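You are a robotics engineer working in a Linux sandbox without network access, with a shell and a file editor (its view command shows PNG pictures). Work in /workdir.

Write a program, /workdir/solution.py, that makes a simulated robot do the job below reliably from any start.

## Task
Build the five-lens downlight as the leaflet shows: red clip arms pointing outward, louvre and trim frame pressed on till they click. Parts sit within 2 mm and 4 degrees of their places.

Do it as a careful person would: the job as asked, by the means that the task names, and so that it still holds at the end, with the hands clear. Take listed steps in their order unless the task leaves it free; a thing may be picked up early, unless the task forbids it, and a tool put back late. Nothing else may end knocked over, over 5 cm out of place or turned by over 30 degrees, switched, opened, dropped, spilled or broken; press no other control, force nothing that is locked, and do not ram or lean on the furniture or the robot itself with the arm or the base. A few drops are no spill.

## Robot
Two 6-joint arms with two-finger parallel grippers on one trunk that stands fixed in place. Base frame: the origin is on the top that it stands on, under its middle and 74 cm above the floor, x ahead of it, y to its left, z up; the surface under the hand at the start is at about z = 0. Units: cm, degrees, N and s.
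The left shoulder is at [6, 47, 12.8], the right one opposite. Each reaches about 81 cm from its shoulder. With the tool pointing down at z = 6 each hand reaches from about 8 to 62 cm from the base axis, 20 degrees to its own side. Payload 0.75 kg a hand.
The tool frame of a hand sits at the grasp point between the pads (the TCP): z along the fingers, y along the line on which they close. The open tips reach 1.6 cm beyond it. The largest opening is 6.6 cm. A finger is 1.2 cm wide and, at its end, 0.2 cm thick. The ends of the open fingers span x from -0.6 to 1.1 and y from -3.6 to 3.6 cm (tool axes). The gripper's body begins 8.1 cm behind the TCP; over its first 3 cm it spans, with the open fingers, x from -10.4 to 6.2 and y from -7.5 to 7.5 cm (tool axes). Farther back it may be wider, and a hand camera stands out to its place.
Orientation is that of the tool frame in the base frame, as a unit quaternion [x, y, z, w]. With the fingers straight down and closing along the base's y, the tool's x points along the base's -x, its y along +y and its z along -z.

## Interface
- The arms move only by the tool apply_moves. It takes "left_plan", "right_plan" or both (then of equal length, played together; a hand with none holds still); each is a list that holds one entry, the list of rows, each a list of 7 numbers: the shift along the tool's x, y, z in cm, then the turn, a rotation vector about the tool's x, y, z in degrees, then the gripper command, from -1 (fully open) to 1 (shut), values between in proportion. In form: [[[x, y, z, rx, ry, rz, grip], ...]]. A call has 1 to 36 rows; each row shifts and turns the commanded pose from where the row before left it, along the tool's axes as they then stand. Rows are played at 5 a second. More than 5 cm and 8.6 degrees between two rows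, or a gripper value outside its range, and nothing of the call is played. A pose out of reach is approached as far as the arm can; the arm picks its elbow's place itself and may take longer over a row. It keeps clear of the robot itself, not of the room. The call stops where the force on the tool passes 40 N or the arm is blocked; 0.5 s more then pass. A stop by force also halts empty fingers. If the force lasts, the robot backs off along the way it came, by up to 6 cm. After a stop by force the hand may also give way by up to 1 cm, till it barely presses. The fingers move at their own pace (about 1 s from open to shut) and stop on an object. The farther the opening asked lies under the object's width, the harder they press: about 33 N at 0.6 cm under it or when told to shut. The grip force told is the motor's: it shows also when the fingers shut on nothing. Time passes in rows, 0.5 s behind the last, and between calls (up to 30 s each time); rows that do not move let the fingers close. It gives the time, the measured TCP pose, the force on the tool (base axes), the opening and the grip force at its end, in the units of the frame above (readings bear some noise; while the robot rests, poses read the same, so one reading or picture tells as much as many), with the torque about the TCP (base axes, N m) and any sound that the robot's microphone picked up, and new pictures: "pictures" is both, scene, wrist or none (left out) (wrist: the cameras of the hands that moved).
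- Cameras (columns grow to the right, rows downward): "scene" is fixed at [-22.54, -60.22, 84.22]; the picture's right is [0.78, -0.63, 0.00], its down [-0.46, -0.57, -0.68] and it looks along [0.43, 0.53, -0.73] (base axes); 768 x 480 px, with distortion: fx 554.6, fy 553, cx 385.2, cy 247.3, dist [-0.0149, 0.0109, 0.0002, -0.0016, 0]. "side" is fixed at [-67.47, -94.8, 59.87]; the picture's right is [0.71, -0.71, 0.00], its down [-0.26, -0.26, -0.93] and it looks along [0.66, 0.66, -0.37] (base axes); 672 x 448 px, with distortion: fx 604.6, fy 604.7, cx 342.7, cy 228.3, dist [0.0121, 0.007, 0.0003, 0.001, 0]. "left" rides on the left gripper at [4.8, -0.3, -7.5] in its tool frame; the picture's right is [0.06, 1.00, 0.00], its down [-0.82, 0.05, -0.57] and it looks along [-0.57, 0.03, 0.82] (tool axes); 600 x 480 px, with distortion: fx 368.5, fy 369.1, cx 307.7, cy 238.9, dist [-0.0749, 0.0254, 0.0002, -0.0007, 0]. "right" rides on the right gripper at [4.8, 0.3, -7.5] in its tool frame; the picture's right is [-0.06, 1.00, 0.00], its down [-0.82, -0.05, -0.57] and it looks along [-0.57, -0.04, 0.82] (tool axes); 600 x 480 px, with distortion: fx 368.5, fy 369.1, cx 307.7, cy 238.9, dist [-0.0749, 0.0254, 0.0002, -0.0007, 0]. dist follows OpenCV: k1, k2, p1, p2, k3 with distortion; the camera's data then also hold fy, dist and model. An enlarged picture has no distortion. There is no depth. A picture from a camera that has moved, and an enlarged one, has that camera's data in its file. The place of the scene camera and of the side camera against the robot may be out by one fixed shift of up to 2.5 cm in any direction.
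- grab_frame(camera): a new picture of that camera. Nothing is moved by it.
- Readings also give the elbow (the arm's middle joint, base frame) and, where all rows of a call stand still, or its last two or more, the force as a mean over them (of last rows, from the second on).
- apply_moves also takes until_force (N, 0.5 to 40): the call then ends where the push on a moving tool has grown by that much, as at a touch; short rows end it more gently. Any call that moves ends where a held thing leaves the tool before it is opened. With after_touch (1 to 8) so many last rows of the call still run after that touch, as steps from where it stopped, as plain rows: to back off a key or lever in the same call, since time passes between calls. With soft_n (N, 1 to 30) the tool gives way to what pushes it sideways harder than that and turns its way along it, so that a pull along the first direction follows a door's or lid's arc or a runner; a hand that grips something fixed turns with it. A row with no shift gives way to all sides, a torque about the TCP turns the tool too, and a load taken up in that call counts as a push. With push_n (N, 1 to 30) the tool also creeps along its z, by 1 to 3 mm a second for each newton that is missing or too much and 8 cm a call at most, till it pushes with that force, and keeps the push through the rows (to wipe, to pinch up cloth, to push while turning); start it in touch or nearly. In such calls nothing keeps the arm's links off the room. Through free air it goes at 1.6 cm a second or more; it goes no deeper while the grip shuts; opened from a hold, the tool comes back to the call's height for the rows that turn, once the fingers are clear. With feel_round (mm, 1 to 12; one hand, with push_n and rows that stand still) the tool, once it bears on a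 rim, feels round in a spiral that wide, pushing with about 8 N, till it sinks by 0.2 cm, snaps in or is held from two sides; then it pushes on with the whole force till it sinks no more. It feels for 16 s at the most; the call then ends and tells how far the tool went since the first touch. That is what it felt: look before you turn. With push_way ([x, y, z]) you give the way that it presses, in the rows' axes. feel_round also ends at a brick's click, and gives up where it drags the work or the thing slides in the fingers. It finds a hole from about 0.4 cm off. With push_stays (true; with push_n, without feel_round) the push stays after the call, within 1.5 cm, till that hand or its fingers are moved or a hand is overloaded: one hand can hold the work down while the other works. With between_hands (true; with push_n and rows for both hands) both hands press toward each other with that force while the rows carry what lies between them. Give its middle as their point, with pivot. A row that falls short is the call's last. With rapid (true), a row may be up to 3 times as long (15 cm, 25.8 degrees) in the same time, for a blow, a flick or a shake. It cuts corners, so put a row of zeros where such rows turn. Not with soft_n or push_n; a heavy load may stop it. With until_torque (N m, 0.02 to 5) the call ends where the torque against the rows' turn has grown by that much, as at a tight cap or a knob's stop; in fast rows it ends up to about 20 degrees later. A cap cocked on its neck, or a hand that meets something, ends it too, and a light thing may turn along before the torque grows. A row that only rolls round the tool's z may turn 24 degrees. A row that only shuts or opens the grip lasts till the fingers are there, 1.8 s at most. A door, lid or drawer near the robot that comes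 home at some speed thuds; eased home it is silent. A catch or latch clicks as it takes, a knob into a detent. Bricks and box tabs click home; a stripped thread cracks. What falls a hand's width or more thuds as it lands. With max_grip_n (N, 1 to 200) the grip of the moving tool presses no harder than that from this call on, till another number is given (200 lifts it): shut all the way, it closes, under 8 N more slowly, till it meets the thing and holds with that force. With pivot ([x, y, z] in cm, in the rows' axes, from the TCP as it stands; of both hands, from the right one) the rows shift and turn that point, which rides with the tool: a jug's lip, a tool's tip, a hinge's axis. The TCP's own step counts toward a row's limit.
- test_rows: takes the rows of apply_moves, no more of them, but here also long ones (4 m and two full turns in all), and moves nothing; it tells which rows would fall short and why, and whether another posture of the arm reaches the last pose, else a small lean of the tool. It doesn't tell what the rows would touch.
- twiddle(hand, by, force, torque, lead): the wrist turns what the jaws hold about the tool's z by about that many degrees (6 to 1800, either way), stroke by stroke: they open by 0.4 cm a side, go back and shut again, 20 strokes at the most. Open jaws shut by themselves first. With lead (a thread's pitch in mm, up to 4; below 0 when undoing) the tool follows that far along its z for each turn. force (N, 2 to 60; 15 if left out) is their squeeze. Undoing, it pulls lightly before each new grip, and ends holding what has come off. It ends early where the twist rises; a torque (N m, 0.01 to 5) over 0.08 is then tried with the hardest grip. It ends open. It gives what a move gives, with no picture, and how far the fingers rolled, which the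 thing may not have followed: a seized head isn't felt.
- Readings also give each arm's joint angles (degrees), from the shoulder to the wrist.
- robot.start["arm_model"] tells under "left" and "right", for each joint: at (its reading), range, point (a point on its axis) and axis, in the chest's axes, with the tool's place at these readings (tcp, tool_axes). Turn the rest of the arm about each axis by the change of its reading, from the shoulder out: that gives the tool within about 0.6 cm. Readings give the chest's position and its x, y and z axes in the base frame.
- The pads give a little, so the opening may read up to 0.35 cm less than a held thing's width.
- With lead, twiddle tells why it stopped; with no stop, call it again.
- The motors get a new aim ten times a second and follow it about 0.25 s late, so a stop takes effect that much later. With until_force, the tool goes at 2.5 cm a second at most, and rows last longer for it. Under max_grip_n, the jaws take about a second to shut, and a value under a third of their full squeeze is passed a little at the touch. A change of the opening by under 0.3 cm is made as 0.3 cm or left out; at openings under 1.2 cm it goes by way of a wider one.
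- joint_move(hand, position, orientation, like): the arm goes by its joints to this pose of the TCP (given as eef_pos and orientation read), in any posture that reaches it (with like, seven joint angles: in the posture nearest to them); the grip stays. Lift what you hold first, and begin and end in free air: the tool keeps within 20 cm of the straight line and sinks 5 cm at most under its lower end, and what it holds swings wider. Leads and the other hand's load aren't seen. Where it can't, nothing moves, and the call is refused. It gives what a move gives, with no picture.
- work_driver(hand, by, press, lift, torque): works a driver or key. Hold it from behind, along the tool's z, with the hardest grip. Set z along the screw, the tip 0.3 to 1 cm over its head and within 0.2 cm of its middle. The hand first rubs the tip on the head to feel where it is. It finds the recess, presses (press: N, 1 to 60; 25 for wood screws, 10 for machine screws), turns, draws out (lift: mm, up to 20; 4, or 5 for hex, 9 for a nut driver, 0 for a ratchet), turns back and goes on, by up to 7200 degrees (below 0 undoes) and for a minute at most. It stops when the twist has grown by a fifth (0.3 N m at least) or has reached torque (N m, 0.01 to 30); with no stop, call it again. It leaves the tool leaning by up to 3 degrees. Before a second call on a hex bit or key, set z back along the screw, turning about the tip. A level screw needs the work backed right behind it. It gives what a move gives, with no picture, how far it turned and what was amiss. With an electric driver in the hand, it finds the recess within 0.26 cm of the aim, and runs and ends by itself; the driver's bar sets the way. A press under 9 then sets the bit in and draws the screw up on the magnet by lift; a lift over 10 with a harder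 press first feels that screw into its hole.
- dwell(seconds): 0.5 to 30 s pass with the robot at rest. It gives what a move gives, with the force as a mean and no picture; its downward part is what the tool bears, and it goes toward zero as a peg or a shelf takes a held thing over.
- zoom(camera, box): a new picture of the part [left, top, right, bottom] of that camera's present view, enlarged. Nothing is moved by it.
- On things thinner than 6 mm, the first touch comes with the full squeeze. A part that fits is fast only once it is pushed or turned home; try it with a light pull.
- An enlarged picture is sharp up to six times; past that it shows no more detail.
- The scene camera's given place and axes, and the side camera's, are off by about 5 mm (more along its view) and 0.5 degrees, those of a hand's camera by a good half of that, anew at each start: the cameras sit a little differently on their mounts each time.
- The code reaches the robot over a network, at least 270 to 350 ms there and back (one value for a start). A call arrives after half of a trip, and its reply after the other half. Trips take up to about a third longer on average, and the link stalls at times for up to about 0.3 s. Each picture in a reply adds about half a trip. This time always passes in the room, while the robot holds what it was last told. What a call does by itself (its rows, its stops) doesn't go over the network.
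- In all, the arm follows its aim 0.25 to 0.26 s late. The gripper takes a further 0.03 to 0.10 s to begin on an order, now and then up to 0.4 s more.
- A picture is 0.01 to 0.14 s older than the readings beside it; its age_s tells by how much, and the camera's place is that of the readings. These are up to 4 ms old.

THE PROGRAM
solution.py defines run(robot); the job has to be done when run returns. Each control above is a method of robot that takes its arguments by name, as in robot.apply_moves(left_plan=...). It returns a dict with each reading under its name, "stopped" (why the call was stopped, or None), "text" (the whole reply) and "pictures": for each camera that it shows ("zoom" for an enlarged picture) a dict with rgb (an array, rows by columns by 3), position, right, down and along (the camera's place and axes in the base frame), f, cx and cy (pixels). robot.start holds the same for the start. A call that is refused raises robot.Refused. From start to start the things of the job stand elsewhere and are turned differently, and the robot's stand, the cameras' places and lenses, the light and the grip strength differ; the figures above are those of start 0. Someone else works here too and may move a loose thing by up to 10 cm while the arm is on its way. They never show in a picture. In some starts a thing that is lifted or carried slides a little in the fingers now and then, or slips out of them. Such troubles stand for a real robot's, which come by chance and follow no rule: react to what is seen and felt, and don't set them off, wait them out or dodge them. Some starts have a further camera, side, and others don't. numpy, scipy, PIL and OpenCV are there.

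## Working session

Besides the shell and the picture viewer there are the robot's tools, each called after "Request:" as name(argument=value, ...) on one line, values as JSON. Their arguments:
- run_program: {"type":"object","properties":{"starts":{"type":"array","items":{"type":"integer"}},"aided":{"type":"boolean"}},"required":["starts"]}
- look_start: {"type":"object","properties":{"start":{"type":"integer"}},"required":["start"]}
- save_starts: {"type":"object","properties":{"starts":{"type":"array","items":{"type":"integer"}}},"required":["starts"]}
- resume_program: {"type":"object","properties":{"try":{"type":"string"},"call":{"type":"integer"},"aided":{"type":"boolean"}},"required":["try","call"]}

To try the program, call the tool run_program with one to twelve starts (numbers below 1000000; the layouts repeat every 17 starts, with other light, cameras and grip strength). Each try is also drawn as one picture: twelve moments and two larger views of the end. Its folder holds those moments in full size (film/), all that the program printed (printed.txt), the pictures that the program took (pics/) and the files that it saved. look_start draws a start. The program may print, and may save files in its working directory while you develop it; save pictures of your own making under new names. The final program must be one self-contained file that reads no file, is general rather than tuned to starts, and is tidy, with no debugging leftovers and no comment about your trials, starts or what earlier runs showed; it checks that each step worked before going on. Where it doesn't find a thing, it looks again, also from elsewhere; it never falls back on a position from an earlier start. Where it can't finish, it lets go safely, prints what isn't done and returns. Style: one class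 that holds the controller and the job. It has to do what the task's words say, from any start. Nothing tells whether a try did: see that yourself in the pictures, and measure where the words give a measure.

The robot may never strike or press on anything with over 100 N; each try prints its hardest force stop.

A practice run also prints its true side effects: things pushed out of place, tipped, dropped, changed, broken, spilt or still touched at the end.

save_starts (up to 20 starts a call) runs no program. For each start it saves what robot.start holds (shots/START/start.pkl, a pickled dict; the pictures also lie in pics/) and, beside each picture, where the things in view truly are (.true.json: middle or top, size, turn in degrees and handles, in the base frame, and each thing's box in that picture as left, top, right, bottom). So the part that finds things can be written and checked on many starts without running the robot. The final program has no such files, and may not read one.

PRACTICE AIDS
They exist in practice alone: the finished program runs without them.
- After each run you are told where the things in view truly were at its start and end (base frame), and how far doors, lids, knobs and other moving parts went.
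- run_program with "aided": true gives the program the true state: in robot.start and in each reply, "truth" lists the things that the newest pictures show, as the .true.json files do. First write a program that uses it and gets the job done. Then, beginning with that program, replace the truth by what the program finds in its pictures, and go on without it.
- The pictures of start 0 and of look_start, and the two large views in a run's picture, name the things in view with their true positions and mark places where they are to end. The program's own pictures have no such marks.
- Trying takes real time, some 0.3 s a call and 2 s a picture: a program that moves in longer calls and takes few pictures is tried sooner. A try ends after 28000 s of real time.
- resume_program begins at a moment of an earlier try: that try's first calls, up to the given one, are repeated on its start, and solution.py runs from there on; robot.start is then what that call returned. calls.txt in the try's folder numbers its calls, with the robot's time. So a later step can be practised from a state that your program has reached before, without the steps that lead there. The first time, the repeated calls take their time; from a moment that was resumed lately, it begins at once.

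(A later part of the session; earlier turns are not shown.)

```bash
cd /workdir && cat dev/src/e_motion.py dev/src/f_sight.py
```

```text
# ------------------------------------------------------------- controller and job

SIDE_WALL, FRONT_WALL = 57.5, 64.0  # the arms keep inside these
MAST_BALLS = np.array([[0, 0, 2.5, 6.0]] + [[-0.27 * z, 0, z, 3.8] for z in range(8, 70, 4)])
FOOT_BALLS = np.array([[x, y, z, r] for x, y, _ in SHOULDER.values() for z, r in ((0, 8), (12, 8.5))])
PARKED = {"left": standing(32, 44, 180, 22), "right": standing(32, -47, 180, 22)}
SITE_BALLS = np.array([[x, 0, 2, 3.2 if abs(x) < 8 else 2.0] for x in range(-10, 11, 2)])
APPROACH = 9.0  # a part is first looked at from this far above its grasp
PLAY = 1.3  # the fingers open this much wider than the part
HOVER = 3.0  # a part is lined up this far above its seat


def sidestep(kind):
    """How far a held part must move aside for the camera to see what is below it."""
    return 2.0 + 0.75 * WIDTH[kind]


@dataclass(eq=False)
class Thing:
    """Something on the table.  A part has a pose in the hand while it is held, and
    a seat in the body's frame once it is fitted."""
    kind: str
    pose: np.ndarray
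    in_hand: np.ndarray = None
    seat: np.ndarray = None
    fast: bool = False  # whether it has clicked
    seen_by: str = None  # the hand that has last seen it from close by


class Setback(Exception):
    """An attempt went wrong in a way that another attempt may put right."""


class Downlight:
    """Drives the two arms and builds the downlight step by step."""

    def __init__(self, robot):
        self.robot = robot
        self.state = robot.start
        self.random = np.random.default_rng(0)
        self.offsets = {hand: np.zeros(6) for hand in HANDS}  # true joint angles less read ones
        self.doubt = {hand: np.diag([0.5, 0.6, 0.8, 2.5, 2.5, 3.0]) ** 2 for hand in HANDS}
        self.aim = {hand: self.joints(hand) for hand in HANDS}  # commanded joint angles
        self.slack = {hand: np.zeros(6) for hand in HANDS}
        self.aim_known = {hand: False for hand in HANDS}
        self.opening = {hand: FULL_GAP for hand in HANDS}
        self.mount = {}
        self.held = {hand: None for hand in HANDS}
        self.clicks = 0  # how many have been heard
        self.balked = []  # (hand, posture, penalty) of grasps that have gone wrong
        self.things = []
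        self.body = Thing("body", np.eye(4))
        self.last_seen = []  # where to look first for something that has gone missing
        self.product = shape_of("body")  # the body with all that has been fitted to it

    # ---- readings

    def joints(self, hand):
        tool = shift(*self.state[f"{hand}_eef_pos"])
        tool[:3, :3] = Rotation.from_quat(self.state[f"{hand}_orientation"]).as_matrix()
        return posture(hand, tool @ TOOL_TO_PINCH) + self.offsets[hand]

    def pose(self, hand):
        return hand_pose(hand, self.joints(hand))

    def gap(self, hand):
        return self.state[f"{hand}_finger_gap"]

    # ---- moving

    def rows(self, hand, postures):
        commands = np.array([self.aim[hand], *postures]) - self.offsets[hand]
        tools = hand_pose(hand, commands) @ inv(TOOL_TO_PINCH)
        grip = 1 - 2 * self.opening[hand] / FULL_GAP
        return [[*map(float, seen_from(a, b)), grip] for a, b in zip(tools, tools[1:])]

    def play(self, hand, postures, rest=1, **options):
        """Lead the command through postures.  Returns False if the call was cut short."""
        postures = list(postures)
        postures += [postures[-1] if postures else self.aim[hand]] * rest
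        for first in range(0, len(postures), 36):
            batch = postures[first:first + 36]
            lag = self.aim[hand] - self.joints(hand)
            plan = {f"{hand}_plan": [self.rows(hand, batch)]}
            self.state = self.robot.apply_moves(**plan, **options)
            self.clicks += bool(re.search("heard:.*(snap|click)", self.state["text"]))
            if self.state["stopped"] or "out of reach" in self.state["text"]:
                self.aim[hand], self.slack[hand] = self.joints(hand), np.zeros(6)
                self.aim_known[hand] = False
                return False
            self.aim[hand] = batch[-1]
            taken_up = batch[-1] - self.joints(hand) - lag
            self.slack[hand] = np.clip(self.slack[hand] + taken_up, -DEAD_BAND, DEAD_BAND)
        return True

    def reset_aim(self, hand):
        """Command the pose that the hand has, since rows only ever add to the command."""
        joints = self.joints(hand)
        try:
            self.state = self.robot.joint_move(hand=hand, position=self.state[f"{hand}_eef_pos"],
                                               orientation=self.state[f"{hand}_orientation"])
        except self.robot.Refused:
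            return
        self.aim[hand], self.aim_known[hand] = joints, True

    def lead(self, hand, change):
        """What each joint's command needs in addition to get over its friction."""
        share = np.clip(np.abs(change) / [0.04, 0.08, 0.08, 0.08, 0.08, 0.12], 0, 1) ** 2
        return share * (DEAD_BAND * np.sign(change) - self.slack[hand]) * [1, 1, 1, 0, 0, 1]

    def glide(self, hand, goal, pace=1.5, rest=1, **options):
        """Move the measured pose along a straight line to goal, pace cm to a row."""
        here = self.pose(hand)
        step = between(here, goal)
        count = int(max(norm(step[:3]) / pace, norm(step[3:]) / (3 * pace))) + 1
        line = np.array([moved(here, step * n / count) for n in range(1, count + 1)])
        changes = posture(hand, line) - self.joints(hand)
        if np.isnan(changes).any() or np.abs(np.diff(changes, axis=0, prepend=0)).max() > 30:
            return False
        return self.play(hand, self.aim[hand] + self.lead(hand, changes[-1]) + changes, rest, **options)

    def nudge(self, hand, error):
        """One small move that takes out an error, above all in x, y and heading."""
        weights = np.array([30, 30, 10, 1, 1, 5.0])
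        rates = jacobian(hand, self.joints(hand)) * weights[:, None]
        change = np.linalg.solve(rates.T @ rates + np.diag([1, 8, 4, 1, 1, 0.2]), rates.T @ (weights * error))
        return self.play(hand, [self.aim[hand] + self.lead(hand, change) + change * [1, 1, 1, 0.8, 0.8, 1]])

    def settle(self, hand, goal, within=0.06, tries=8):
        """Nudge the hand until it rests on goal.  Returns whether it does."""
        for _ in range(tries):
            error = between(self.pose(hand), goal)
            if norm(error[:2]) < within and np.all(
                    np.abs(error[2:]) < np.array([0.0, 0.7, 0.7, 0.1]) + 2 * within):
                return True
            error[2:5] -= np.clip(error[2:5], [-0.04, -0.4, -0.4], [0.04, 0.4, 0.4])
            if norm(error[:3]) > 2 or norm(error[3:]) > 6 or not self.nudge(hand, error):
                return False
        return False

    def reach(self, hand, goal, within=0.15, pace=1.5):
        """Glide to goal and settle there."""
        if not self.glide(hand, goal, pace):
            raise Setback("the arm was stopped")
        self.settle(hand, goal, within)
        if norm(between(self.pose(hand), goal)[:3]) > 0.3 + 2 * within:
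            raise Setback("the arm fell short")

    def set_opening(self, hand, opening):
        self.opening[hand] = float(np.clip(opening, 0, FULL_GAP))
        self.play(hand, [], rest=2)

    # ---- keeping clear

    def carried(self, thing):
        return (thing if thing.seat is None else self.body) in self.held.values()

    def clearance(self, balls, ignore=(), floor=0.0):
        """Least distance from balls to the table and the things on it."""
        centres, radii = balls[..., :3], balls[..., 3]
        room = centres[..., 2] - floor
        for thing in self.things:
            if thing not in ignore and not self.carried(thing):
                for planes in bounds_of(thing.kind):
                    planes = planes @ inv(thing.pose)
                    room = np.minimum(room, (centres @ planes[:, :3].T + planes[:, 3]).max(-1))
        return (room - radii).min(-1)

    def arm_room(self, hand, joints, extra=None, ignore=(), floor=0.0, other_parked=False):
        """Least distance from an arm to the room, the things and the rest of the robot."""
        result = np.full(joints.shape[:-1], -9.0)
        possible = joint_room(hand, joints - self.offsets[hand]) >= 0
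        balls = arm_balls(hand, joints[possible], extra)
        other = HANDS[hand == "left"]
        other_joints = posture(other, PARKED[other]) if other_parked else self.joints(other)
        trunk = np.vstack([MAST_BALLS, arm_balls(other, other_joints, finger_balls(5)[::8])])
        room = self.clearance(balls, ignore, floor)
        room = np.minimum(room, ([FRONT_WALL, SIDE_WALL] - balls[..., :2] - balls[..., 3:]).min((-1, -2)))
        for mine, fixed in ((balls, trunk), (balls[..., len(UPPER_ARM_BALLS) + 1:, :], FOOT_BALLS)):
            square = ((mine[..., :3] ** 2).sum(-1)[..., None] + (fixed[:, :3] ** 2).sum(-1)
                      - 2 * mine[..., :3] @ fixed[:, :3].T)
            apart = np.sqrt(np.maximum(square, 0)) - mine[..., 3:] - fixed[:, 3]
            room = np.minimum(room, apart.min((-1, -2)))
        result[possible] = room
        return result

    def load_balls(self, hand):
        """Balls round the fingertips and round what they hold, with a margin."""
        balls = np.array([[0, side * self.gap(hand) / 2, z, 1.5] for side in SIDES for z in (1, 5)])
        part = self.held[hand]
        return np.vstack([balls, placed_balls(part.in_hand, part_balls(part.kind))]) if part else balls

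    def routes(self, hand, start, end):
        """Lists of postures that lead clear of everything from start to end, shortest first."""
        extra = self.load_balls(hand)

        def room(joints):
            return self.arm_room(hand, joints, extra, floor=2.5)

        def clear(a, b):
            line = room(np.linspace(a, b, int(np.abs(b - a).max() / 3) + 3))
            return line.min() >= min(0.5, line[0] - 0.3, line[-1] - 0.3)

        start = np.clip(start, *(np.add(limit[hand], self.offsets[hand]) + margin
                                 for limit, margin in ((JOINT_LOW, 0.01), (JOINT_HIGH, -0.01))))
        if clear(start, end):
            yield [end]
        middle = (start + end) / 2
        for size in (8, 20, 40):
            detours = middle + self.random.normal(size=(120, 6)) * size * [1, 1, 1, 0.6, 0.6, 2]
            detours = detours[room(detours) > 2]
            for via in detours[np.argsort(norm(detours - middle, axis=1))][:25]:
                if clear(start, via) and clear(via, end):
                    yield [via, end]
        for _ in range(150):
            vias = np.array([start, end]) + self.random.normal(size=(2, 6)) * [15, 20, 25, 10, 20, 30]
            if room(vias).min() > 2 and clear(start, vias[0]) and clear(*vias) and clear(vias[1], end):
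                yield [*vias, end]

    @staticmethod
    def path(hand, corners, pace):
        """Postures along straight joint moves, with the hand no more than pace cm apart."""
        postures = []
        for a, b in zip(corners, corners[1:]):
            time = np.linspace(0, 1, 41)
            line = hand_pose(hand, a + (b - a) * time[:, None])
            steps = np.array([between(p, q) for p, q in zip(line, line[1:])])
            cost = np.maximum((norm(steps[:, :3], axis=1) + 0.03 * norm(steps[:, 3:], axis=1)) / pace,
                              norm(steps[:, 3:], axis=1) / 7.5)
            total = np.r_[0, np.cumsum(cost + 1e-6)]
            marks = np.cumsum([0.4, 0.7] + [1.0] * int(max(total[-1] - 1, 0)) + [0.7, 0.35])
            share = np.interp(marks / marks[-1] * total[-1], total, time)
            postures += list(a + (b - a) * share[:, None])
        return postures

    def passable(self, hand, postures):
        """Whether the robot's own check lets the hand follow postures."""
        stride = len(postures) // 35 + 1
        rows = self.rows(hand, postures[::-1][::stride][::-1])
        try:
            return "fall short" not in self.robot.test_rows(**{f"{hand}_plan": [rows]})["text"]
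        except self.robot.Refused:
            return False

    def travel(self, hand, goal):
        """Bring the hand through free air to goal.  Returns whether it got there."""
        if not self.aim_known[hand]:
            self.reset_aim(hand)
        start, end = self.aim[hand], posture(hand, goal)
        if joint_room(hand, end - self.offsets[hand]) < 0:
            return False
        for _, route in zip(range(6), self.routes(hand, start, end)):
            postures = self.path(hand, [start, *route], 3.0 if self.held[hand] else 4.5)
            if self.passable(hand, postures):
                if not self.play(hand, postures, rest=2):
                    return False
                last = end - [start, *route][-2]
                self.slack[hand] = np.where(np.abs(last) > 2, DEAD_BAND * np.sign(last), self.slack[hand])
                return True
        return False

    def park(self, hand):
        there = norm(between(self.pose(hand), PARKED[hand]) / [1, 1, 1, 3, 3, 3]) < 6
        return there or self.travel(hand, PARKED[hand])

    def make_way_for(self, hand):
        if not self.park(HANDS[hand == "left"]):
            raise Setback("the other arm could not make way")

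    # ---- seeing

    def grab(self, hand):
        """A picture from a hand's camera, with the readings that go with it."""
        self.play(hand, [], pictures="wrist")
        return self.state["pictures"][hand]

    def calibrate(self, hand):
        """Find from the look of the fingertips where the camera sits on the hand."""
        picture = self.grab(hand)
        mount, gap = inv(self.pose(hand)) @ camera_pose(picture), self.gap(hand)
        view = masked(make_view(picture, mount), [finger_corners(gap, side, 3.2, 7.2) for side in SIDES])
        guesses = variants(view, np.eye(4), depths=(-0.05, 0, 0.05))
        found = locate(view, finger_shape(gap, 0.05), guesses, 21, spread=(1.0, 0.01))
        self.mount[hand] = inv(found.pose) @ mount if found.support > 0.5 else mount
        return found.support > 0.5

    def view(self, hand, picture, load=False):
        """A hand's picture without what the robot hides.  With load, the fingertips and
        what they hold stay in."""
        pose, gap, part = self.pose(hand), self.gap(hand), self.held[hand]
        view = make_view(picture, pose @ self.mount[hand])
        view = masked(view, [carry(pose, finger_corners(gap + wider, side, low, 7.2)) for side in SIDES
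                             for wider, low in ((0, 3 * load), (1, 3), (3, 4))], 3)
        if part and not load:
            view = masked(view, [carry(pose @ part.in_hand, shape_of(part.kind).corners)], 7)
        return view

    def look(self, hand):
        return self.view(hand, self.grab(hand))

    def holder(self):
        return next((hand for hand in HANDS if self.held[hand]), None)

    def known(self, kind):
        """The things of a kind that are known and not yet fitted."""
        return [thing for thing in self.things if thing.kind == kind and thing.seat is None]

    def assembly(self):
        return [thing for thing in self.things if thing.kind == "body" or thing.seat is not None]

    def shape(self, thing):
        return self.product if thing.kind == "body" else shape_of(thing.kind)

    def neighbours(self, thing):
        """Shapes and poses of the things that may show beside or in front of a thing."""
        return [(self.shape(other), other.pose) for other in self.things
                if other is not thing and other.seat is None and other.kind != "leaflet"
                and other not in self.held.values() and norm((other.pose - thing.pose)[:2, 3])
                < self.shape(other).high[0] + self.shape(thing).high[0] + 2]

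    def note(self, kind, pose, thing=None):
        """Record where a thing is.  What is fitted to the body goes with it."""
        if thing is None and kind not in SMALL:
            thing = self.body if kind == "body" else next(iter(self.known(kind)), None)
        thing = thing or Thing(kind, pose)
        if thing not in self.things:
            self.things.append(thing)
        thing.pose = pose
        if kind == "body":
            for part in self.things:
                if part.seat is not None:
                    part.pose = pose @ part.seat
        return thing

    def level(self, hand, fits):
        """Learn a hand's joint offsets from fits of things that lie flat on the table."""
        doubt = self.doubt[hand] + np.diag([0.05, 0.1, 0.1, 0.25, 0.25, 0.2]) ** 2
        rates, change = jacobian(hand, self.joints(hand)), np.zeros(6)
        for found in fits:
            lever = (found.pose - self.pose(hand))[:3, 3]
            effect = np.vstack([rates[2] + np.radians(np.cross(rates[3:].T, lever)[:, 2]), rates[3:5]])
            flat = standing(*found.pose[:2, 3], heading_of(found.pose))
            miss = between(found.pose, flat)[2:5] - effect @ change
            noise = 4 * found.covariance[2:5, 2:5] + np.diag([0.15, 0.8, 0.8]) ** 2
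            weight = inv(effect @ doubt @ effect.T + noise)
            if miss @ weight @ miss < 16:
                gain = doubt @ effect.T @ weight
                change, doubt = change + gain @ miss, doubt - gain @ effect @ doubt
        self.doubt[hand] = doubt
        self.offsets[hand], self.aim[hand] = self.offsets[hand] + change, self.aim[hand] + change

    def find_leaflet(self, view, guesses):
        found = locate(view, shape_of("leaflet"), guesses, 27, keep=5, spread=(3, 2))
        if found.support > 0.5 and found.share > 0.2:
            self.note("leaflet", grounded(view, found.pose, 0.0))

    def take_stock(self, hand):
        """Look through a hand's camera and bring the list of things up to date."""
        picture = self.grab(hand)
        view, before = self.view(hand, picture), self.pose(hand)
        taken = [thing.kind for thing in self.things if thing.seat is not None or thing in self.held.values()]
        shapes = {kind: self.product if kind == "body" else shape_of(kind)
                  for kind in ("kit", "body", "carrier", "louvre", "trim") if kind not in taken}
        facing = {"kit": [np.ones(3), -np.ones(3)], "body": [self.body.pose[:3, X]]}
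        fits = {kind: find_long(view, shape, facing=facing.get(kind)) for kind, shape in shapes.items()}
        fits = {kind: found for kind, found in fits.items() if found}
        for kit in self.known("kit") * ("kit" not in fits):
            found = locate(view, shapes["kit"], variants(view, kit.pose, (-2, 0, 2)), 21, spread=(1.0, 1.0))
            if found.support > 0.6 and found.share > 0.15:
                fits["kit"] = found
        self.level(hand, fits.values())
        change = self.pose(hand) @ inv(before)
        poses = {kind: change @ found.pose for kind, found in fits.items()}
        if "body" in poses and self.body.seen_by:
            if norm(between(self.body.pose, poses["body"]) / [1, 1, 2, 9, 9, 4]) < 2.5:
                poses["body"] = self.body.pose
            else:
                self.body.seen_by = None
        seen = [self.note(kind, pose) for kind, pose in poses.items()]

        view = self.view(hand, picture)
        for leaflet in self.known("leaflet"):
            if shows(view, carry(leaflet.pose, np.linspace([0, -21, 0], [0, 21, 0], 20))).mean() > 0.4:
                self.find_leaflet(view, variants(view, leaflet.pose, (-4, 0, 4), slides=(-3, 0, 3)))
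            view = masked(view, [carry(leaflet.pose, shape_of("leaflet").corners)])
        view = masked(view, [box(-1, 1, -1, 1, -1, 1) * 0.8 * ball[3] + ball[:3] for ball in MAST_BALLS[:10]])
        kit = next((thing.pose for thing in self.known("kit")), None)
        under = [] if kit is None else [(shape_of("kit"), kit)]
        if "board" not in taken:
            found = find_long(view, shape_of("board"), kit, under, 1.5)
            seen += [self.note("board", found.pose)] if found else []
        view = masked(view, [carry(part.pose, shape_of(part.kind).corners) for part in self.assembly()
                             if not self.carried(part)], 2)
        for kind in SMALL:
            seen += self.note_small(view, kind, kit, under) if self.free_seats(kind) else []
        for thing in list(self.things):
            if thing.kind in SEATS and thing.seat is None and thing not in seen + list(self.held.values()):
                if shows(view, carry(thing.pose, part_balls(thing.kind)[:, None, :3]
                                     + box(-1, 1, -1, 1, 0, 0)).reshape(-1, 3)).mean() > 0.9:
                    self.things.remove(thing)
        return seen

    def note_small(self, view, kind, kit, under):
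        """Record the loose lenses or clips that a view shows, and return them."""
        large = [thing for thing in self.things if thing.kind not in (kind, "kit", "leaflet", "lens")
                 or thing.seat is not None]
        seen = []
        for score, mark in spot(view, MARKS[kind][0], [0], 24, kit):
            x, y = mark[:2, 3]
            covered = any((planes @ inv(thing.pose) @ [x, y, thing.pose[2, 3] + 0.1, 1]).max() < 0.3
                          for thing in large if not self.carried(thing)
                          for planes in bounds_of(thing.kind))
            if score < 0.35 or covered:
                continue
            on_kit = kit is not None and np.all(np.abs(inv(kit) @ [x, y, 0, 1])[:2] < shape_of("kit").high[:2])
            found = find_small(view, kind, (x, y, 0.6 * on_kit), under)
            if found.support < {"lens": 0.66, "clip": 0.5}[kind] or found.share < 0.7:
                continue
            distance = {thing: norm(mark_of(kind, thing.pose) - mark_of(kind, found.pose))
                        for thing in self.known(kind) if thing not in self.held.values()}
            if all(distance[thing] > 1.5 for thing in seen):
                near = [thing for thing in distance if distance[thing] < 3.5 and thing not in seen]
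                seen.append(self.note(kind, found.pose, min(near, key=distance.get, default=None)))
        return seen

    def track(self, view, thing, reach=15, spread=(1.0, 3.0)):
        """Fit a thing close to where it is expected."""
        found = locate(view, self.shape(thing), variants(view, thing.pose, (-2, 0, 2), (-0.03, 0, 0.03)),
                       reach, self.neighbours(thing), keep=2, spread=spread)
        self.log("  track", thing.kind, round(found.support, 2), seen_from(thing.pose, found.pose))
        if found.support < 0.45:
            raise Setback(f"the {thing.kind} is not where it was")
        return found.pose

    def check_hold(self, hand, picture):
        """See how the hand holds its part.  Returns whether the part has slid in the fingers."""
        part, pose = self.held[hand], self.pose(hand)
        if self.gap(hand) < WIDTH[part.kind] - 0.6:
            raise Setback(f"the {part.kind} is not in the fingers")
        view, shape, before = self.view(hand, picture, load=True), self.shape(part), pose @ part.in_hand
        others = [(finger_shape(self.gap(hand) + 0.1, 9), pose)] + [
            (self.shape(thing), thing.pose) for thing in self.things
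            if thing is not part and thing.seat is None and norm((thing.pose - pose)[:2, 3]) < 40]
        round_part = part.kind == "lens"  # its outline tells too little about its tilt
        spread, pitches = ((0.4, 0.3), (0,)) if round_part else ((0.4, 3.0), (-20, -10, -4, 0, 4, 10, 20))
        kept = fit(view, shape, before, others, reaches=(3, 2), spread=(0.01, 0.1))
        found = fit(view, shape, before, others, spread=spread)
        if max(kept.support, found.support) < 0.72 or norm(between(before, found.pose)[:3]) > 0.15:
            step = between(part.in_hand, squared(part.kind, part.in_hand))
            holds = [moved(part.in_hand, step * share) for share in ((0, 0.5, 1) if norm(step) > 6 else (0,))]
            guesses = [pose @ turn(Y, pitch) @ shift(x, 0, z) @ hold for hold in holds
                       for pitch, x, z in product(pitches, (-1, 0, 1), (-0.5, 0, 0.4))]
            found = max(found, locate(view, shape, guesses, 15, others, keep=5, spread=spread),
                        key=lambda f: f.support)
        if found.support < kept.support + 0.03:
            found = kept
        self.log("  hold", round(kept.support, 2), round(found.support, 2), seen_from(before, found.pose))
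        if found.support < 0.45:
            raise Setback(f"the {part.kind} is not seen in the fingers")
        part.in_hand = inv(pose) @ found.pose
        return norm(between(before, found.pose) / [1, 1, 1, 10, 10, 10]) > 0.15

    # ---- searching

    def vantages(self, hand, target, distance, steep=10, across=False):
        """Hand poses from which the camera sees the pose target, the most convenient first.
        The line of sight should be steep degrees off the vertical.  With across, the target's
        length should lie across the picture, above the fingertips."""
        angles = np.array(list(product(range(0, 360, 15), (-5, 10, 20, 30, 40, 50, 60))), float)
        slant = target @ turn(Z, angles[:, 0]) @ turn(Y, angles[:, 1])
        poses = slant @ shift(z=distance) @ turn(Y, -12 if across else -20) @ shift(-4.4, 0, -9.15)
        joints = posture(hand, poses)
        room = self.arm_room(hand, joints, self.load_balls(hand), floor=4.0)
        sight = carry(slant, np.array([[0, 0, z] for z in np.linspace(4, distance, 12)]))
        hidden = (norm(sight[:, :, None] - MAST_BALLS[:, :3], axis=-1) < MAST_BALLS[:, 3]).any((1, 2))
        cost = (np.abs(np.nan_to_num(joints) - self.joints(hand)).max(1) / 6 + 40 * hidden
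                + np.abs(angles[:, 1] - steep) * (1 + (steep > 30)) - 2 * np.minimum(room, 4)
                + across * 60 * np.cos(np.radians(angles[:, 0])) ** 2)
        return [poses[i] for i in np.argsort(cost) if room[i] > 1]

    def face(self, hand, target, distance, steep=10, across=False, anew=False):
        """Bring a hand's camera to where it sees target.  Returns whether that worked."""
        self.make_way_for(hand)
        if not self.held[hand]:
            self.opening[hand] = FULL_GAP
        poses = [pose for pose in self.vantages(hand, target, distance, steep, across)
                 if not anew or norm(between(self.pose(hand), pose)[3:]) > 22]
        return any(self.travel(hand, pose) for pose in poses[:3])

    def hints(self, kinds):
        """Places where the scene camera shows something like these parts."""
        for hand in HANDS:
            self.park(hand)
        picture = self.robot.grab_frame(camera="scene")["pictures"]["scene"]
        view, places = make_view(picture, camera_pose(picture)), []
        kit = next((thing.pose for thing in self.known("kit")), None)
        for kind in kinds:
            shape, headings = (MARKS[kind][0], [0]) if kind in SMALL else (shape_of(kind), np.arange(0, 180, 6))
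            spots = [pose[:2, 3] for score, pose in spot(view, shape, headings, 20, kit) if score > 0.3]
            places += [place for place in spots if self.clearance(np.array([[*place, 1, 0]]), floor=-9) > 4][:3]
        return places

    def missing(self, wanted):
        return [kind for kind in dict.fromkeys(wanted) if len(self.known(kind)) < wanted.count(kind)]

    def search(self, wanted, near=()):
        """Look until the wanted kinds of part are known: near the given places, where the
        scene camera hints, and then all over the table."""
        def places():
            yield from near
            yield from self.hints(self.missing(wanted))
            for side, x, y in product(SIDES, (45, 25, 5), (42, 24, 6)):
                yield np.array([x, side * y]) + self.random.uniform(-3, 3, 2)

        for x, y in places() if self.missing(wanted) else ():
            hand = self.holder() or HANDS[int(y < 0)]
            if self.face(hand, shift(x, y), 34):
                self.take_stock(hand)
            if not self.missing(wanted):
                break
        return not self.missing(wanted)

    def survey(self):
        """Find the leaflet, calibrate both hands and look the table over."""
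        picture = self.state["pictures"]["scene"]
        self.find_leaflet(make_view(picture, camera_pose(picture)), [
            standing(*place) for place in product(range(25, 60, 10), range(-20, 21, 10), range(-14, 15, 7))])
        for hand in HANDS:
            self.park(hand)
            self.calibrate(hand)
        for hand, side in zip(HANDS[::-1], SIDES[::-1]):
            for x, y in ((34, 30), (14, 26), (8, 8), (30, 6)):
                if self.face(hand, shift(x, side * y), 42):
                    self.take_stock(hand)
```

```bash
cd /workdir && cat dev/src/g_plan.py; cat dev/x_dev.py dev/lib.py dev/sub.py
```

```text
    # ---- planning

    def pose_costs(self, hand, poses, ignore=()):
        """How awkward hand poses are for the arm; infinite where it cannot take them up."""
        joints = posture(hand, poses)
        room = self.arm_room(hand, joints, ignore=ignore, other_parked=True)
        freedom = joint_room(hand, joints - self.offsets[hand])
        stretch = np.maximum(-38 - joints[..., 2], 0) / 12
        cost = tilt_of(poses) / 20 + np.maximum(2.5 - room, 0) + np.maximum(4 - freedom, 0) / 2 + stretch ** 2
        return np.where(room > 0.3, cost, np.inf)

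    def pick_costs(self, hand, thing, pose=None, chosen=slice(None)):
        """Cost of picking a thing up, for each of its symmetries (rows) and grasps (columns)."""
        kind, pose = thing.kind, thing.pose if pose is None else pose
        choices, awkward = (values[chosen] for values in grasps(kind))
        poses = (pose @ symmetries(kind))[:, None] @ choices
        roll = np.abs(poses[..., 2, 1])
        cost = np.where(roll < 0.56, awkward + 60 * np.maximum(roll - 0.15, 0), np.inf)
        on_body = kind == "body" or pose[2, 3] > 2.2 and norm((pose - self.body.pose)[:2, 3]) < 9
        ignore = [thing] + self.assembly() * bool(on_body)
        for stage in (poses, poses @ shift(z=APPROACH), shift(z=5) @ poses):
            cost[cost < np.inf] += self.pose_costs(hand, stage[cost < np.inf], ignore) / 2
        fingers = np.vstack([finger_balls(WIDTH[kind] + spare) for spare in (0, PLAY)])
        floor = carry(pose, shape_of(kind).corners)[:, 2].min()
        floor -= kind == "board" and floor > 1.0  # on the kitting board it lies on two stands
        tips = placed_balls(poses[cost < np.inf], fingers)
        room = self.clearance(tips, [thing] + ignore * (kind != "lens"), floor - 0.3)
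        squeeze = 8 * np.maximum(0.6 - room, 0) + 30 * np.maximum(-room, 0)
        cost[cost < np.inf] += np.where((room > -0.7) & (tips[..., 2].min(-1) > floor - 0.25), squeeze, np.inf)
        for other, joints, penalty in self.balked:
            if other == hand:
                apart = norm(posture(hand, poses[cost < np.inf]) - joints, axis=-1)
                cost[cost < np.inf] += penalty * np.exp(-(apart / 25) ** 2)
        return cost

    def place_costs(self, hand, kind, seat, choices):
        """Cost of bringing a part to a seat (in the base frame), by symmetry and grasp."""
        seats, aside = (seat @ symmetries(kind, True))[:, None], sidestep(kind)
        stages = (np.eye(4), shift(0, aside, HOVER), shift(0, -aside, HOVER), shift(0, 0, HOVER + 5))
        poses = np.array([seats @ stage @ choices for stage in stages])
        return self.pose_costs(hand, poses, self.assembly()).sum(0) / 2

    def direct_costs(self, hand, kind, seat):
        """For each grasp, the cost of fitting a part to a seat with it."""
        choices, costs = grasps(kind)
        good = suits(kind, choices)
        costs = np.full(len(costs), np.inf)
        costs[good] = self.place_costs(hand, kind, seat, choices[good]).min(0)
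        return costs

    def free_places(self, balls, ignore):
        """Poses in the middle of the table at which balls have room, with that room."""
        x, y, heading = np.array(list(product(range(16, 44, 3), range(-18, 19, 3), range(0, 360, 15)))).T
        poses = turn(Z, heading)
        poses[:, 0, 3], poses[:, 1, 3] = x, y
        room = self.clearance(placed_balls(poses, balls), ignore, floor=-9)
        return poses[room > 1.2], room[room > 1.2]

    def choose_site(self):
        """Where to build: the body's own place, unless another one is much easier."""
        body = self.body
        parts = [thing for thing in self.things if thing.kind in SEATS and thing.seat is None]
        picks = {(hand, part): self.pick_costs(hand, part).min(0) for hand in HANDS for part in parts}

        def cost(site):
            total = 0.0
            for kind in ("clip", "louvre", "lens", "board", "carrier", "trim"):
                for seat in SEATS[kind][::4 if kind == "lens" else 1]:
                    fitting = {hand: 2 * self.direct_costs(hand, kind, site @ seat) for hand in HANDS}
                    easiest = min(costs.min() for costs in fitting.values())
                    if easiest == np.inf:
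                        return easiest
                    for part in self.known(kind):
                        direct = min((picks[hand, part] + fitting[hand]).min() for hand in HANDS)
                        regrasp = easiest + min(picks[hand, part].min() for hand in HANDS)
                        total += min(direct, regrasp + (80 if kind == "board" else 20), 120) / (1 + (kind in SMALL))
                    total += easiest / 2
            return total

        sites, room = self.free_places(SITE_BALLS, self.assembly())
        half = sites[:, 1, 0] >= 0
        sites, room = sites[half], np.minimum(room[half], 4)
        order = np.argsort(norm(sites[:, :2, 3] - [29, 2], axis=1) - 2 * room)[:70]
        options = [(cost(sites[i]) + 20 - 3 * room[i], sites[i]) for i in order]
        here = standing(*body.pose[:2, 3], heading_of(body.pose))
        if not self.holder() and self.clearance(placed_balls(here, SITE_BALLS), self.assembly(), floor=-9) > 0:
            options.append((cost(here) - 12, None))
        best, site = min(options, key=lambda option: option[0], default=(np.inf, None))
        if best == np.inf:
            raise Setback("there is no room to build")
        return site

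    def choose_rest(self, hand, seats):
        """Where to set the held part down, so that it can best be fitted from there."""
        part = self.held[hand]
        kind, grasp = part.kind, inv(part.in_hand)
        balls = part_balls(kind) + [0, 0, 0, 1.0]
        places, room = self.free_places(balls, [])
        body = self.body.pose
        places = places[norm((places[:, None, :2, 3] - carry(body, SITE_BALLS[:, :3])[:, :2]), axis=-1).min(1) > 6]
        fitting = {other: np.min([self.direct_costs(other, kind, body @ seat) for seat in seats], 0)
                   for other in HANDS if seats}
        usual = ATTITUDES[kind][0] if kind in SMALL else np.eye(4)
        as_it_lay = turn(Z, -heading_of(part.pose)) @ shift(*-part.pose[:3, 3]) @ part.pose
        options = []
        for extra, attitude in ((0, usual), (30, as_it_lay)):
            poses = places @ resting(kind, attitude)
            cost = sum(self.pose_costs(hand, shift(z=z) @ poses @ grasp) for z in (0, 7)) / 2 + extra
            cost += norm(poses[:, :2, 3] - [28, 0], axis=1) / 4
            for i in [i for i in np.argsort(cost + self.random.uniform(0, 3, len(cost))) if cost[i] < np.inf][:60]:
                after = [(self.pick_costs(other, part, poses[i], costs < np.inf) + costs[costs < np.inf])
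                         .min(initial=np.inf) for other, costs in fitting.items()]
                options.append((cost[i] + min(after + [50]), poses[i]))
            if options and min(option[0] for option in options) < 30:
                break
        if not options:
            raise Setback(f"there is no room to set the {kind} down")
        return min(options, key=lambda option: option[0])[1]


import time, pickle
np.set_printoptions(precision=2,suppress=True,linewidth=190)
NAMES={'narrow downlight body':'body','wide led board':'board','lens carrier':'carrier','cone lens':'lens','spring clip':'clip','glare louvre':'louvre','trim frame':'trim','leaflet':'leaflet','kitting board':'kit'}
class Spy:
    def __init__(s,robot): s.r=robot;s.n=0;s.start=robot.start;s.Refused=robot.Refused;s.d=None;s.calls=[]
    def __getattr__(s,k):
        def f(**kw):
            s.n+=1;o=getattr(s.r,k)(**kw);t=o.get('text','')
            s.calls.append((s.n,k,{a:b for a,b in o.items() if a!='pictures'},{h:s.d.aim[h].copy() for h in HANDS}))
            if k=='apply_moves' and (o['stopped'] or any(w in t.lower() for w in('sound','click','thud','out of reach','heard'))):
                s.d.log('REPLY',o['stopped'],[l[:150] for l in t.split('\n') if any(w in l.lower() for w in('sound','click','thud','reach','heard','stop'))])
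            return o
        return f
def run(robot):
    spy=Spy(robot);d=Downlight(spy);spy.d=d;F=open('log.txt','w')
    def log(*w): print('%d %.0fs'%(spy.n,d.state.get('time_s',0)),*w,file=F,flush=True)
    d.log=log
    rec=d.recover
    def recover():
        import sys
        log('SETBACK',sys.exc_info()[1]);rec()
    d.recover=recover
    add=d.add
    def add2(kind):
        pickle.dump({k:v for k,v in vars(d).items() if k in('offsets','doubt','aim','aim_known','slack','opening','mount','last_seen','balked')}|{'things':[dict(vars(t),held=[h for h in HANDS if d.held[h] is t]) for t in d.things]},open('ck_%d.pkl'%spy.n,'wb'));log('== add',kind);return add(kind)
    d.add=add2
    grab=d.grab;shots=[]
    def grab2(hand):
        p=grab(hand);shots.append(dict(n=spy.n,hand=hand,pose=d.pose(hand),gap=d.gap(hand),mount=d.mount.get(hand),things=[dict(vars(t),held=t is d.held[hand]) for t in d.things],picture={k:v for k,v in p.items() if k!='rgb'},truth=d.state.get('truth')));return p
    d.grab=grab2
    if CK:
        import base64
        c=pickle.loads(base64.b64decode(CK));T=c.pop('things');c.pop('held',0);c.pop('product',0);vars(d).update(c);so=list(d.product.solids)
        for t in T:
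            hs=t.pop('held',[]);t=Thing(**t);d.things.append(t)
            for h in hs: d.held[h]=t
            if t.kind=='body': d.body=t
            if t.seat is not None:
                t.seat=min((s@y for s in SEATS[t.kind] for y in symmetries(t.kind,True)),key=lambda s:norm(s-t.seat));so+=[(carry(t.seat,a),k) for a,k in shape_of(t.kind).solids]
        d.product=make_shape(so,.15);d.survey=lambda:None;sub_=d.set_up_body
        def first(): d.set_up_body=sub_
        d.set_up_body=first
    if 'HOOK' in globals(): HOOK(d)
    try: d.build()
    finally:
        log('cpu %.0f'%time.process_time());pickle.dump((shots,spy.calls),open('trace.pkl','wb'))
import glob,pickle,json,sys,time
exec(compile(''.join(open(_f).read() for _f in sorted(glob.glob('/workdir/dev/src/*.py'))),'/workdir/solution.py','exec'))
sys.path.insert(0,'/workdir/dev')
from mont import mont
np.set_printoptions(precision=2,suppress=True,linewidth=170)
NAMES={'narrow downlight body':'body','wide led board':'board','lens carrier':'carrier','cone lens':'lens','spring clip':'clip','glare louvre':'louvre','trim frame':'trim','leaflet':'leaflet','kitting board':'kit'}
def truth(s,cams=('scene','side','left','right')):
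    seen={}
    for c in cams:
        try: L=json.load(open(f'/workdir/shots/{s}/pics/000_{c}.true.json'))
        except FileNotFoundError: continue
        for t in (L if isinstance(L,list) else L['things']):
            if t['name'] in NAMES: seen[(t['name'],tuple(t['centre']))]=dict(t,kind=NAMES[t['name']])
    return list(seen.values())
def start(s): return pickle.load(open(f'/workdir/shots/{s}/start.pkl','rb'))
def draw(view,items,k=1,crop=None,gamma=.7):
    im=cv2.resize((255*(view.rgb.clip(0,255)/255)**gamma*np.where(view.free>0,1,.6)[...,None]).astype(np.uint8),None,fx=k,fy=k,interpolation=cv2.INTER_CUBIC);al=[]
    for n,(sh,pose,*o) in enumerate(items):
        e=outline(view,sh,pose,o[0] if o else ())
        if len(e.points)==0: continue
        px=project(view,carry(pose,e.points));al.append(px)
        for u in px: cv2.circle(im,tuple(int(round(16*v)) for v in(u+.5)*k-.5),10,[(255,0,255),(0,0,255),(255,128,0)][n%3],-1,cv2.LINE_AA,4)
    if crop and al:
        al=np.vstack(al);a=np.maximum((al.min(0)-crop)*k,0).astype(int);b=((al.max(0)+crop)*k).astype(int);im=im[a[1]:b[1],a[0]:b[0]]
    return im
def pinch(D,c):
    P=shift(*D[c+'_eef_pos']);P[:3,:3]=Rotation.from_quat(D[c+'_orientation']).as_matrix();return P@TOOL_TO_PINCH
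def survey(s):
    D,L=pickle.load(open(f'/workdir/runs/015_start{s}/survey.pkl','rb'));T=[dict(t,kind=NAMES[t['name']]) for t in D['truth'] if t['name'] in NAMES]
    V=[]
    for tag,c,p,st in L:
        v=make_view(p,camera_pose(p));v.picture=p
        if c in HANDS: v=masked(v,[carry(pinch(st,c),finger_corners(6.6,g,0,7.2)) for g in SIDES],20)
        v.cam=c;v.tag=tag;v.state=st;V.append(v)
    return T,V
def diag(view,sh,pose,others=(),k=4,crop=10,gamma=.6,size=600):
    e=outline(view,sh,pose,others);px=project(view,carry(pose,e.points));off,st=edge_offsets(view,e,px,2);f=st*np.exp(-off**2)
    a=np.maximum(px.min(0)-crop,0).astype(int);b=(px.max(0)+crop).astype(int);sub=view.rgb[a[1]:b[1],a[0]:b[0]];k=min(size/max(sub.shape[:2]),10)
    im=cv2.resize((255*(sub.clip(0,255)/255)**gamma).astype(np.uint8),None,fx=k,fy=k,interpolation=cv2.INTER_CUBIC)
    for u,g in zip(px,f): cv2.circle(im,tuple(int(round(16*v)) for v in(u-a+.5)*k-.5),18,(255,0,255) if g>.5 else (255,255,0) if g>.1 else (0,80,255),-1,cv2.LINE_AA,4)
    return im
from PIL import Image
def trace(run):
    R=glob.glob(f'/workdir/runs/{run}*')[0];shots,calls=pickle.load(open(R+'/trace.pkl','rb'))
    F=sorted([f for f in glob.glob(R+'/pics/*.png') if f.endswith(('left.png','right.png'))],key=lambda f:int(f.split('/')[-1].split('_')[0]))[-len(shots):]
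    for s,f in zip(shots,F): s['file']=f
    return R,shots,calls
def shot(R,sh,load=False):
    """rebuild a Downlight and its view at a picture"""
    f=sh['file'];p=dict(sh['picture'],rgb=np.array(Image.open(f).convert('RGB')))
    d=Downlight.__new__(Downlight);h=sh['hand'];d.things=[];d.held={k:None for k in HANDS};d.mount={h:sh['mount']};d.pose=lambda _:sh['pose'];d.gap=lambda _:sh['gap'];so=list(shape_of('body').solids)
    for t in sh['things']:
        t=dict(t);hd=t.pop('held');th=Thing(**t);d.things.append(th)
        if hd: d.held[h]=th
        if th.kind=='body': d.body=th
        if th.seat is not None: so+=[(carry(th.seat,c),k) for c,k in shape_of(th.kind).solids]
    d.product=make_shape(so,.15) if len(so)>len(shape_of('body').solids) else shape_of('body')
    return d,d.view(h,p,load),p
def show(run,ns,out='v/a.png',cols=3,scale=1,k=1):
    R,S,_=trace(run);ims=[]
    for sh in S:
        if sh['n'] in ns:
            d,v,p=shot(R,sh,True);h=d.held[sh['hand']]
            it=[(d.shape(t),sh['pose']@t.in_hand if t is h else t.pose) for t in d.things if t.seat is None and t.kind!='leaflet']
            im=draw(v,it,k);cv2.putText(im,str(sh['n']),(5,20),0,.7,(255,255,0),2);ims.append(im)
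    mont(ims,out,cols,scale)
def truths(sh): return [dict(t,kind=NAMES[t['name']]) for t in (sh['truth'] or []) if t['name'] in NAMES]
def sub(f,*pairs):
    p='/workdir/dev/src/'+f;s=open(p).read()
    for a,b in zip(pairs[::2],pairs[1::2]):
        assert s.count(a)==1,(f,a,s.count(a));s=s.replace(a,b)
    open(p,'w').write(s)
```

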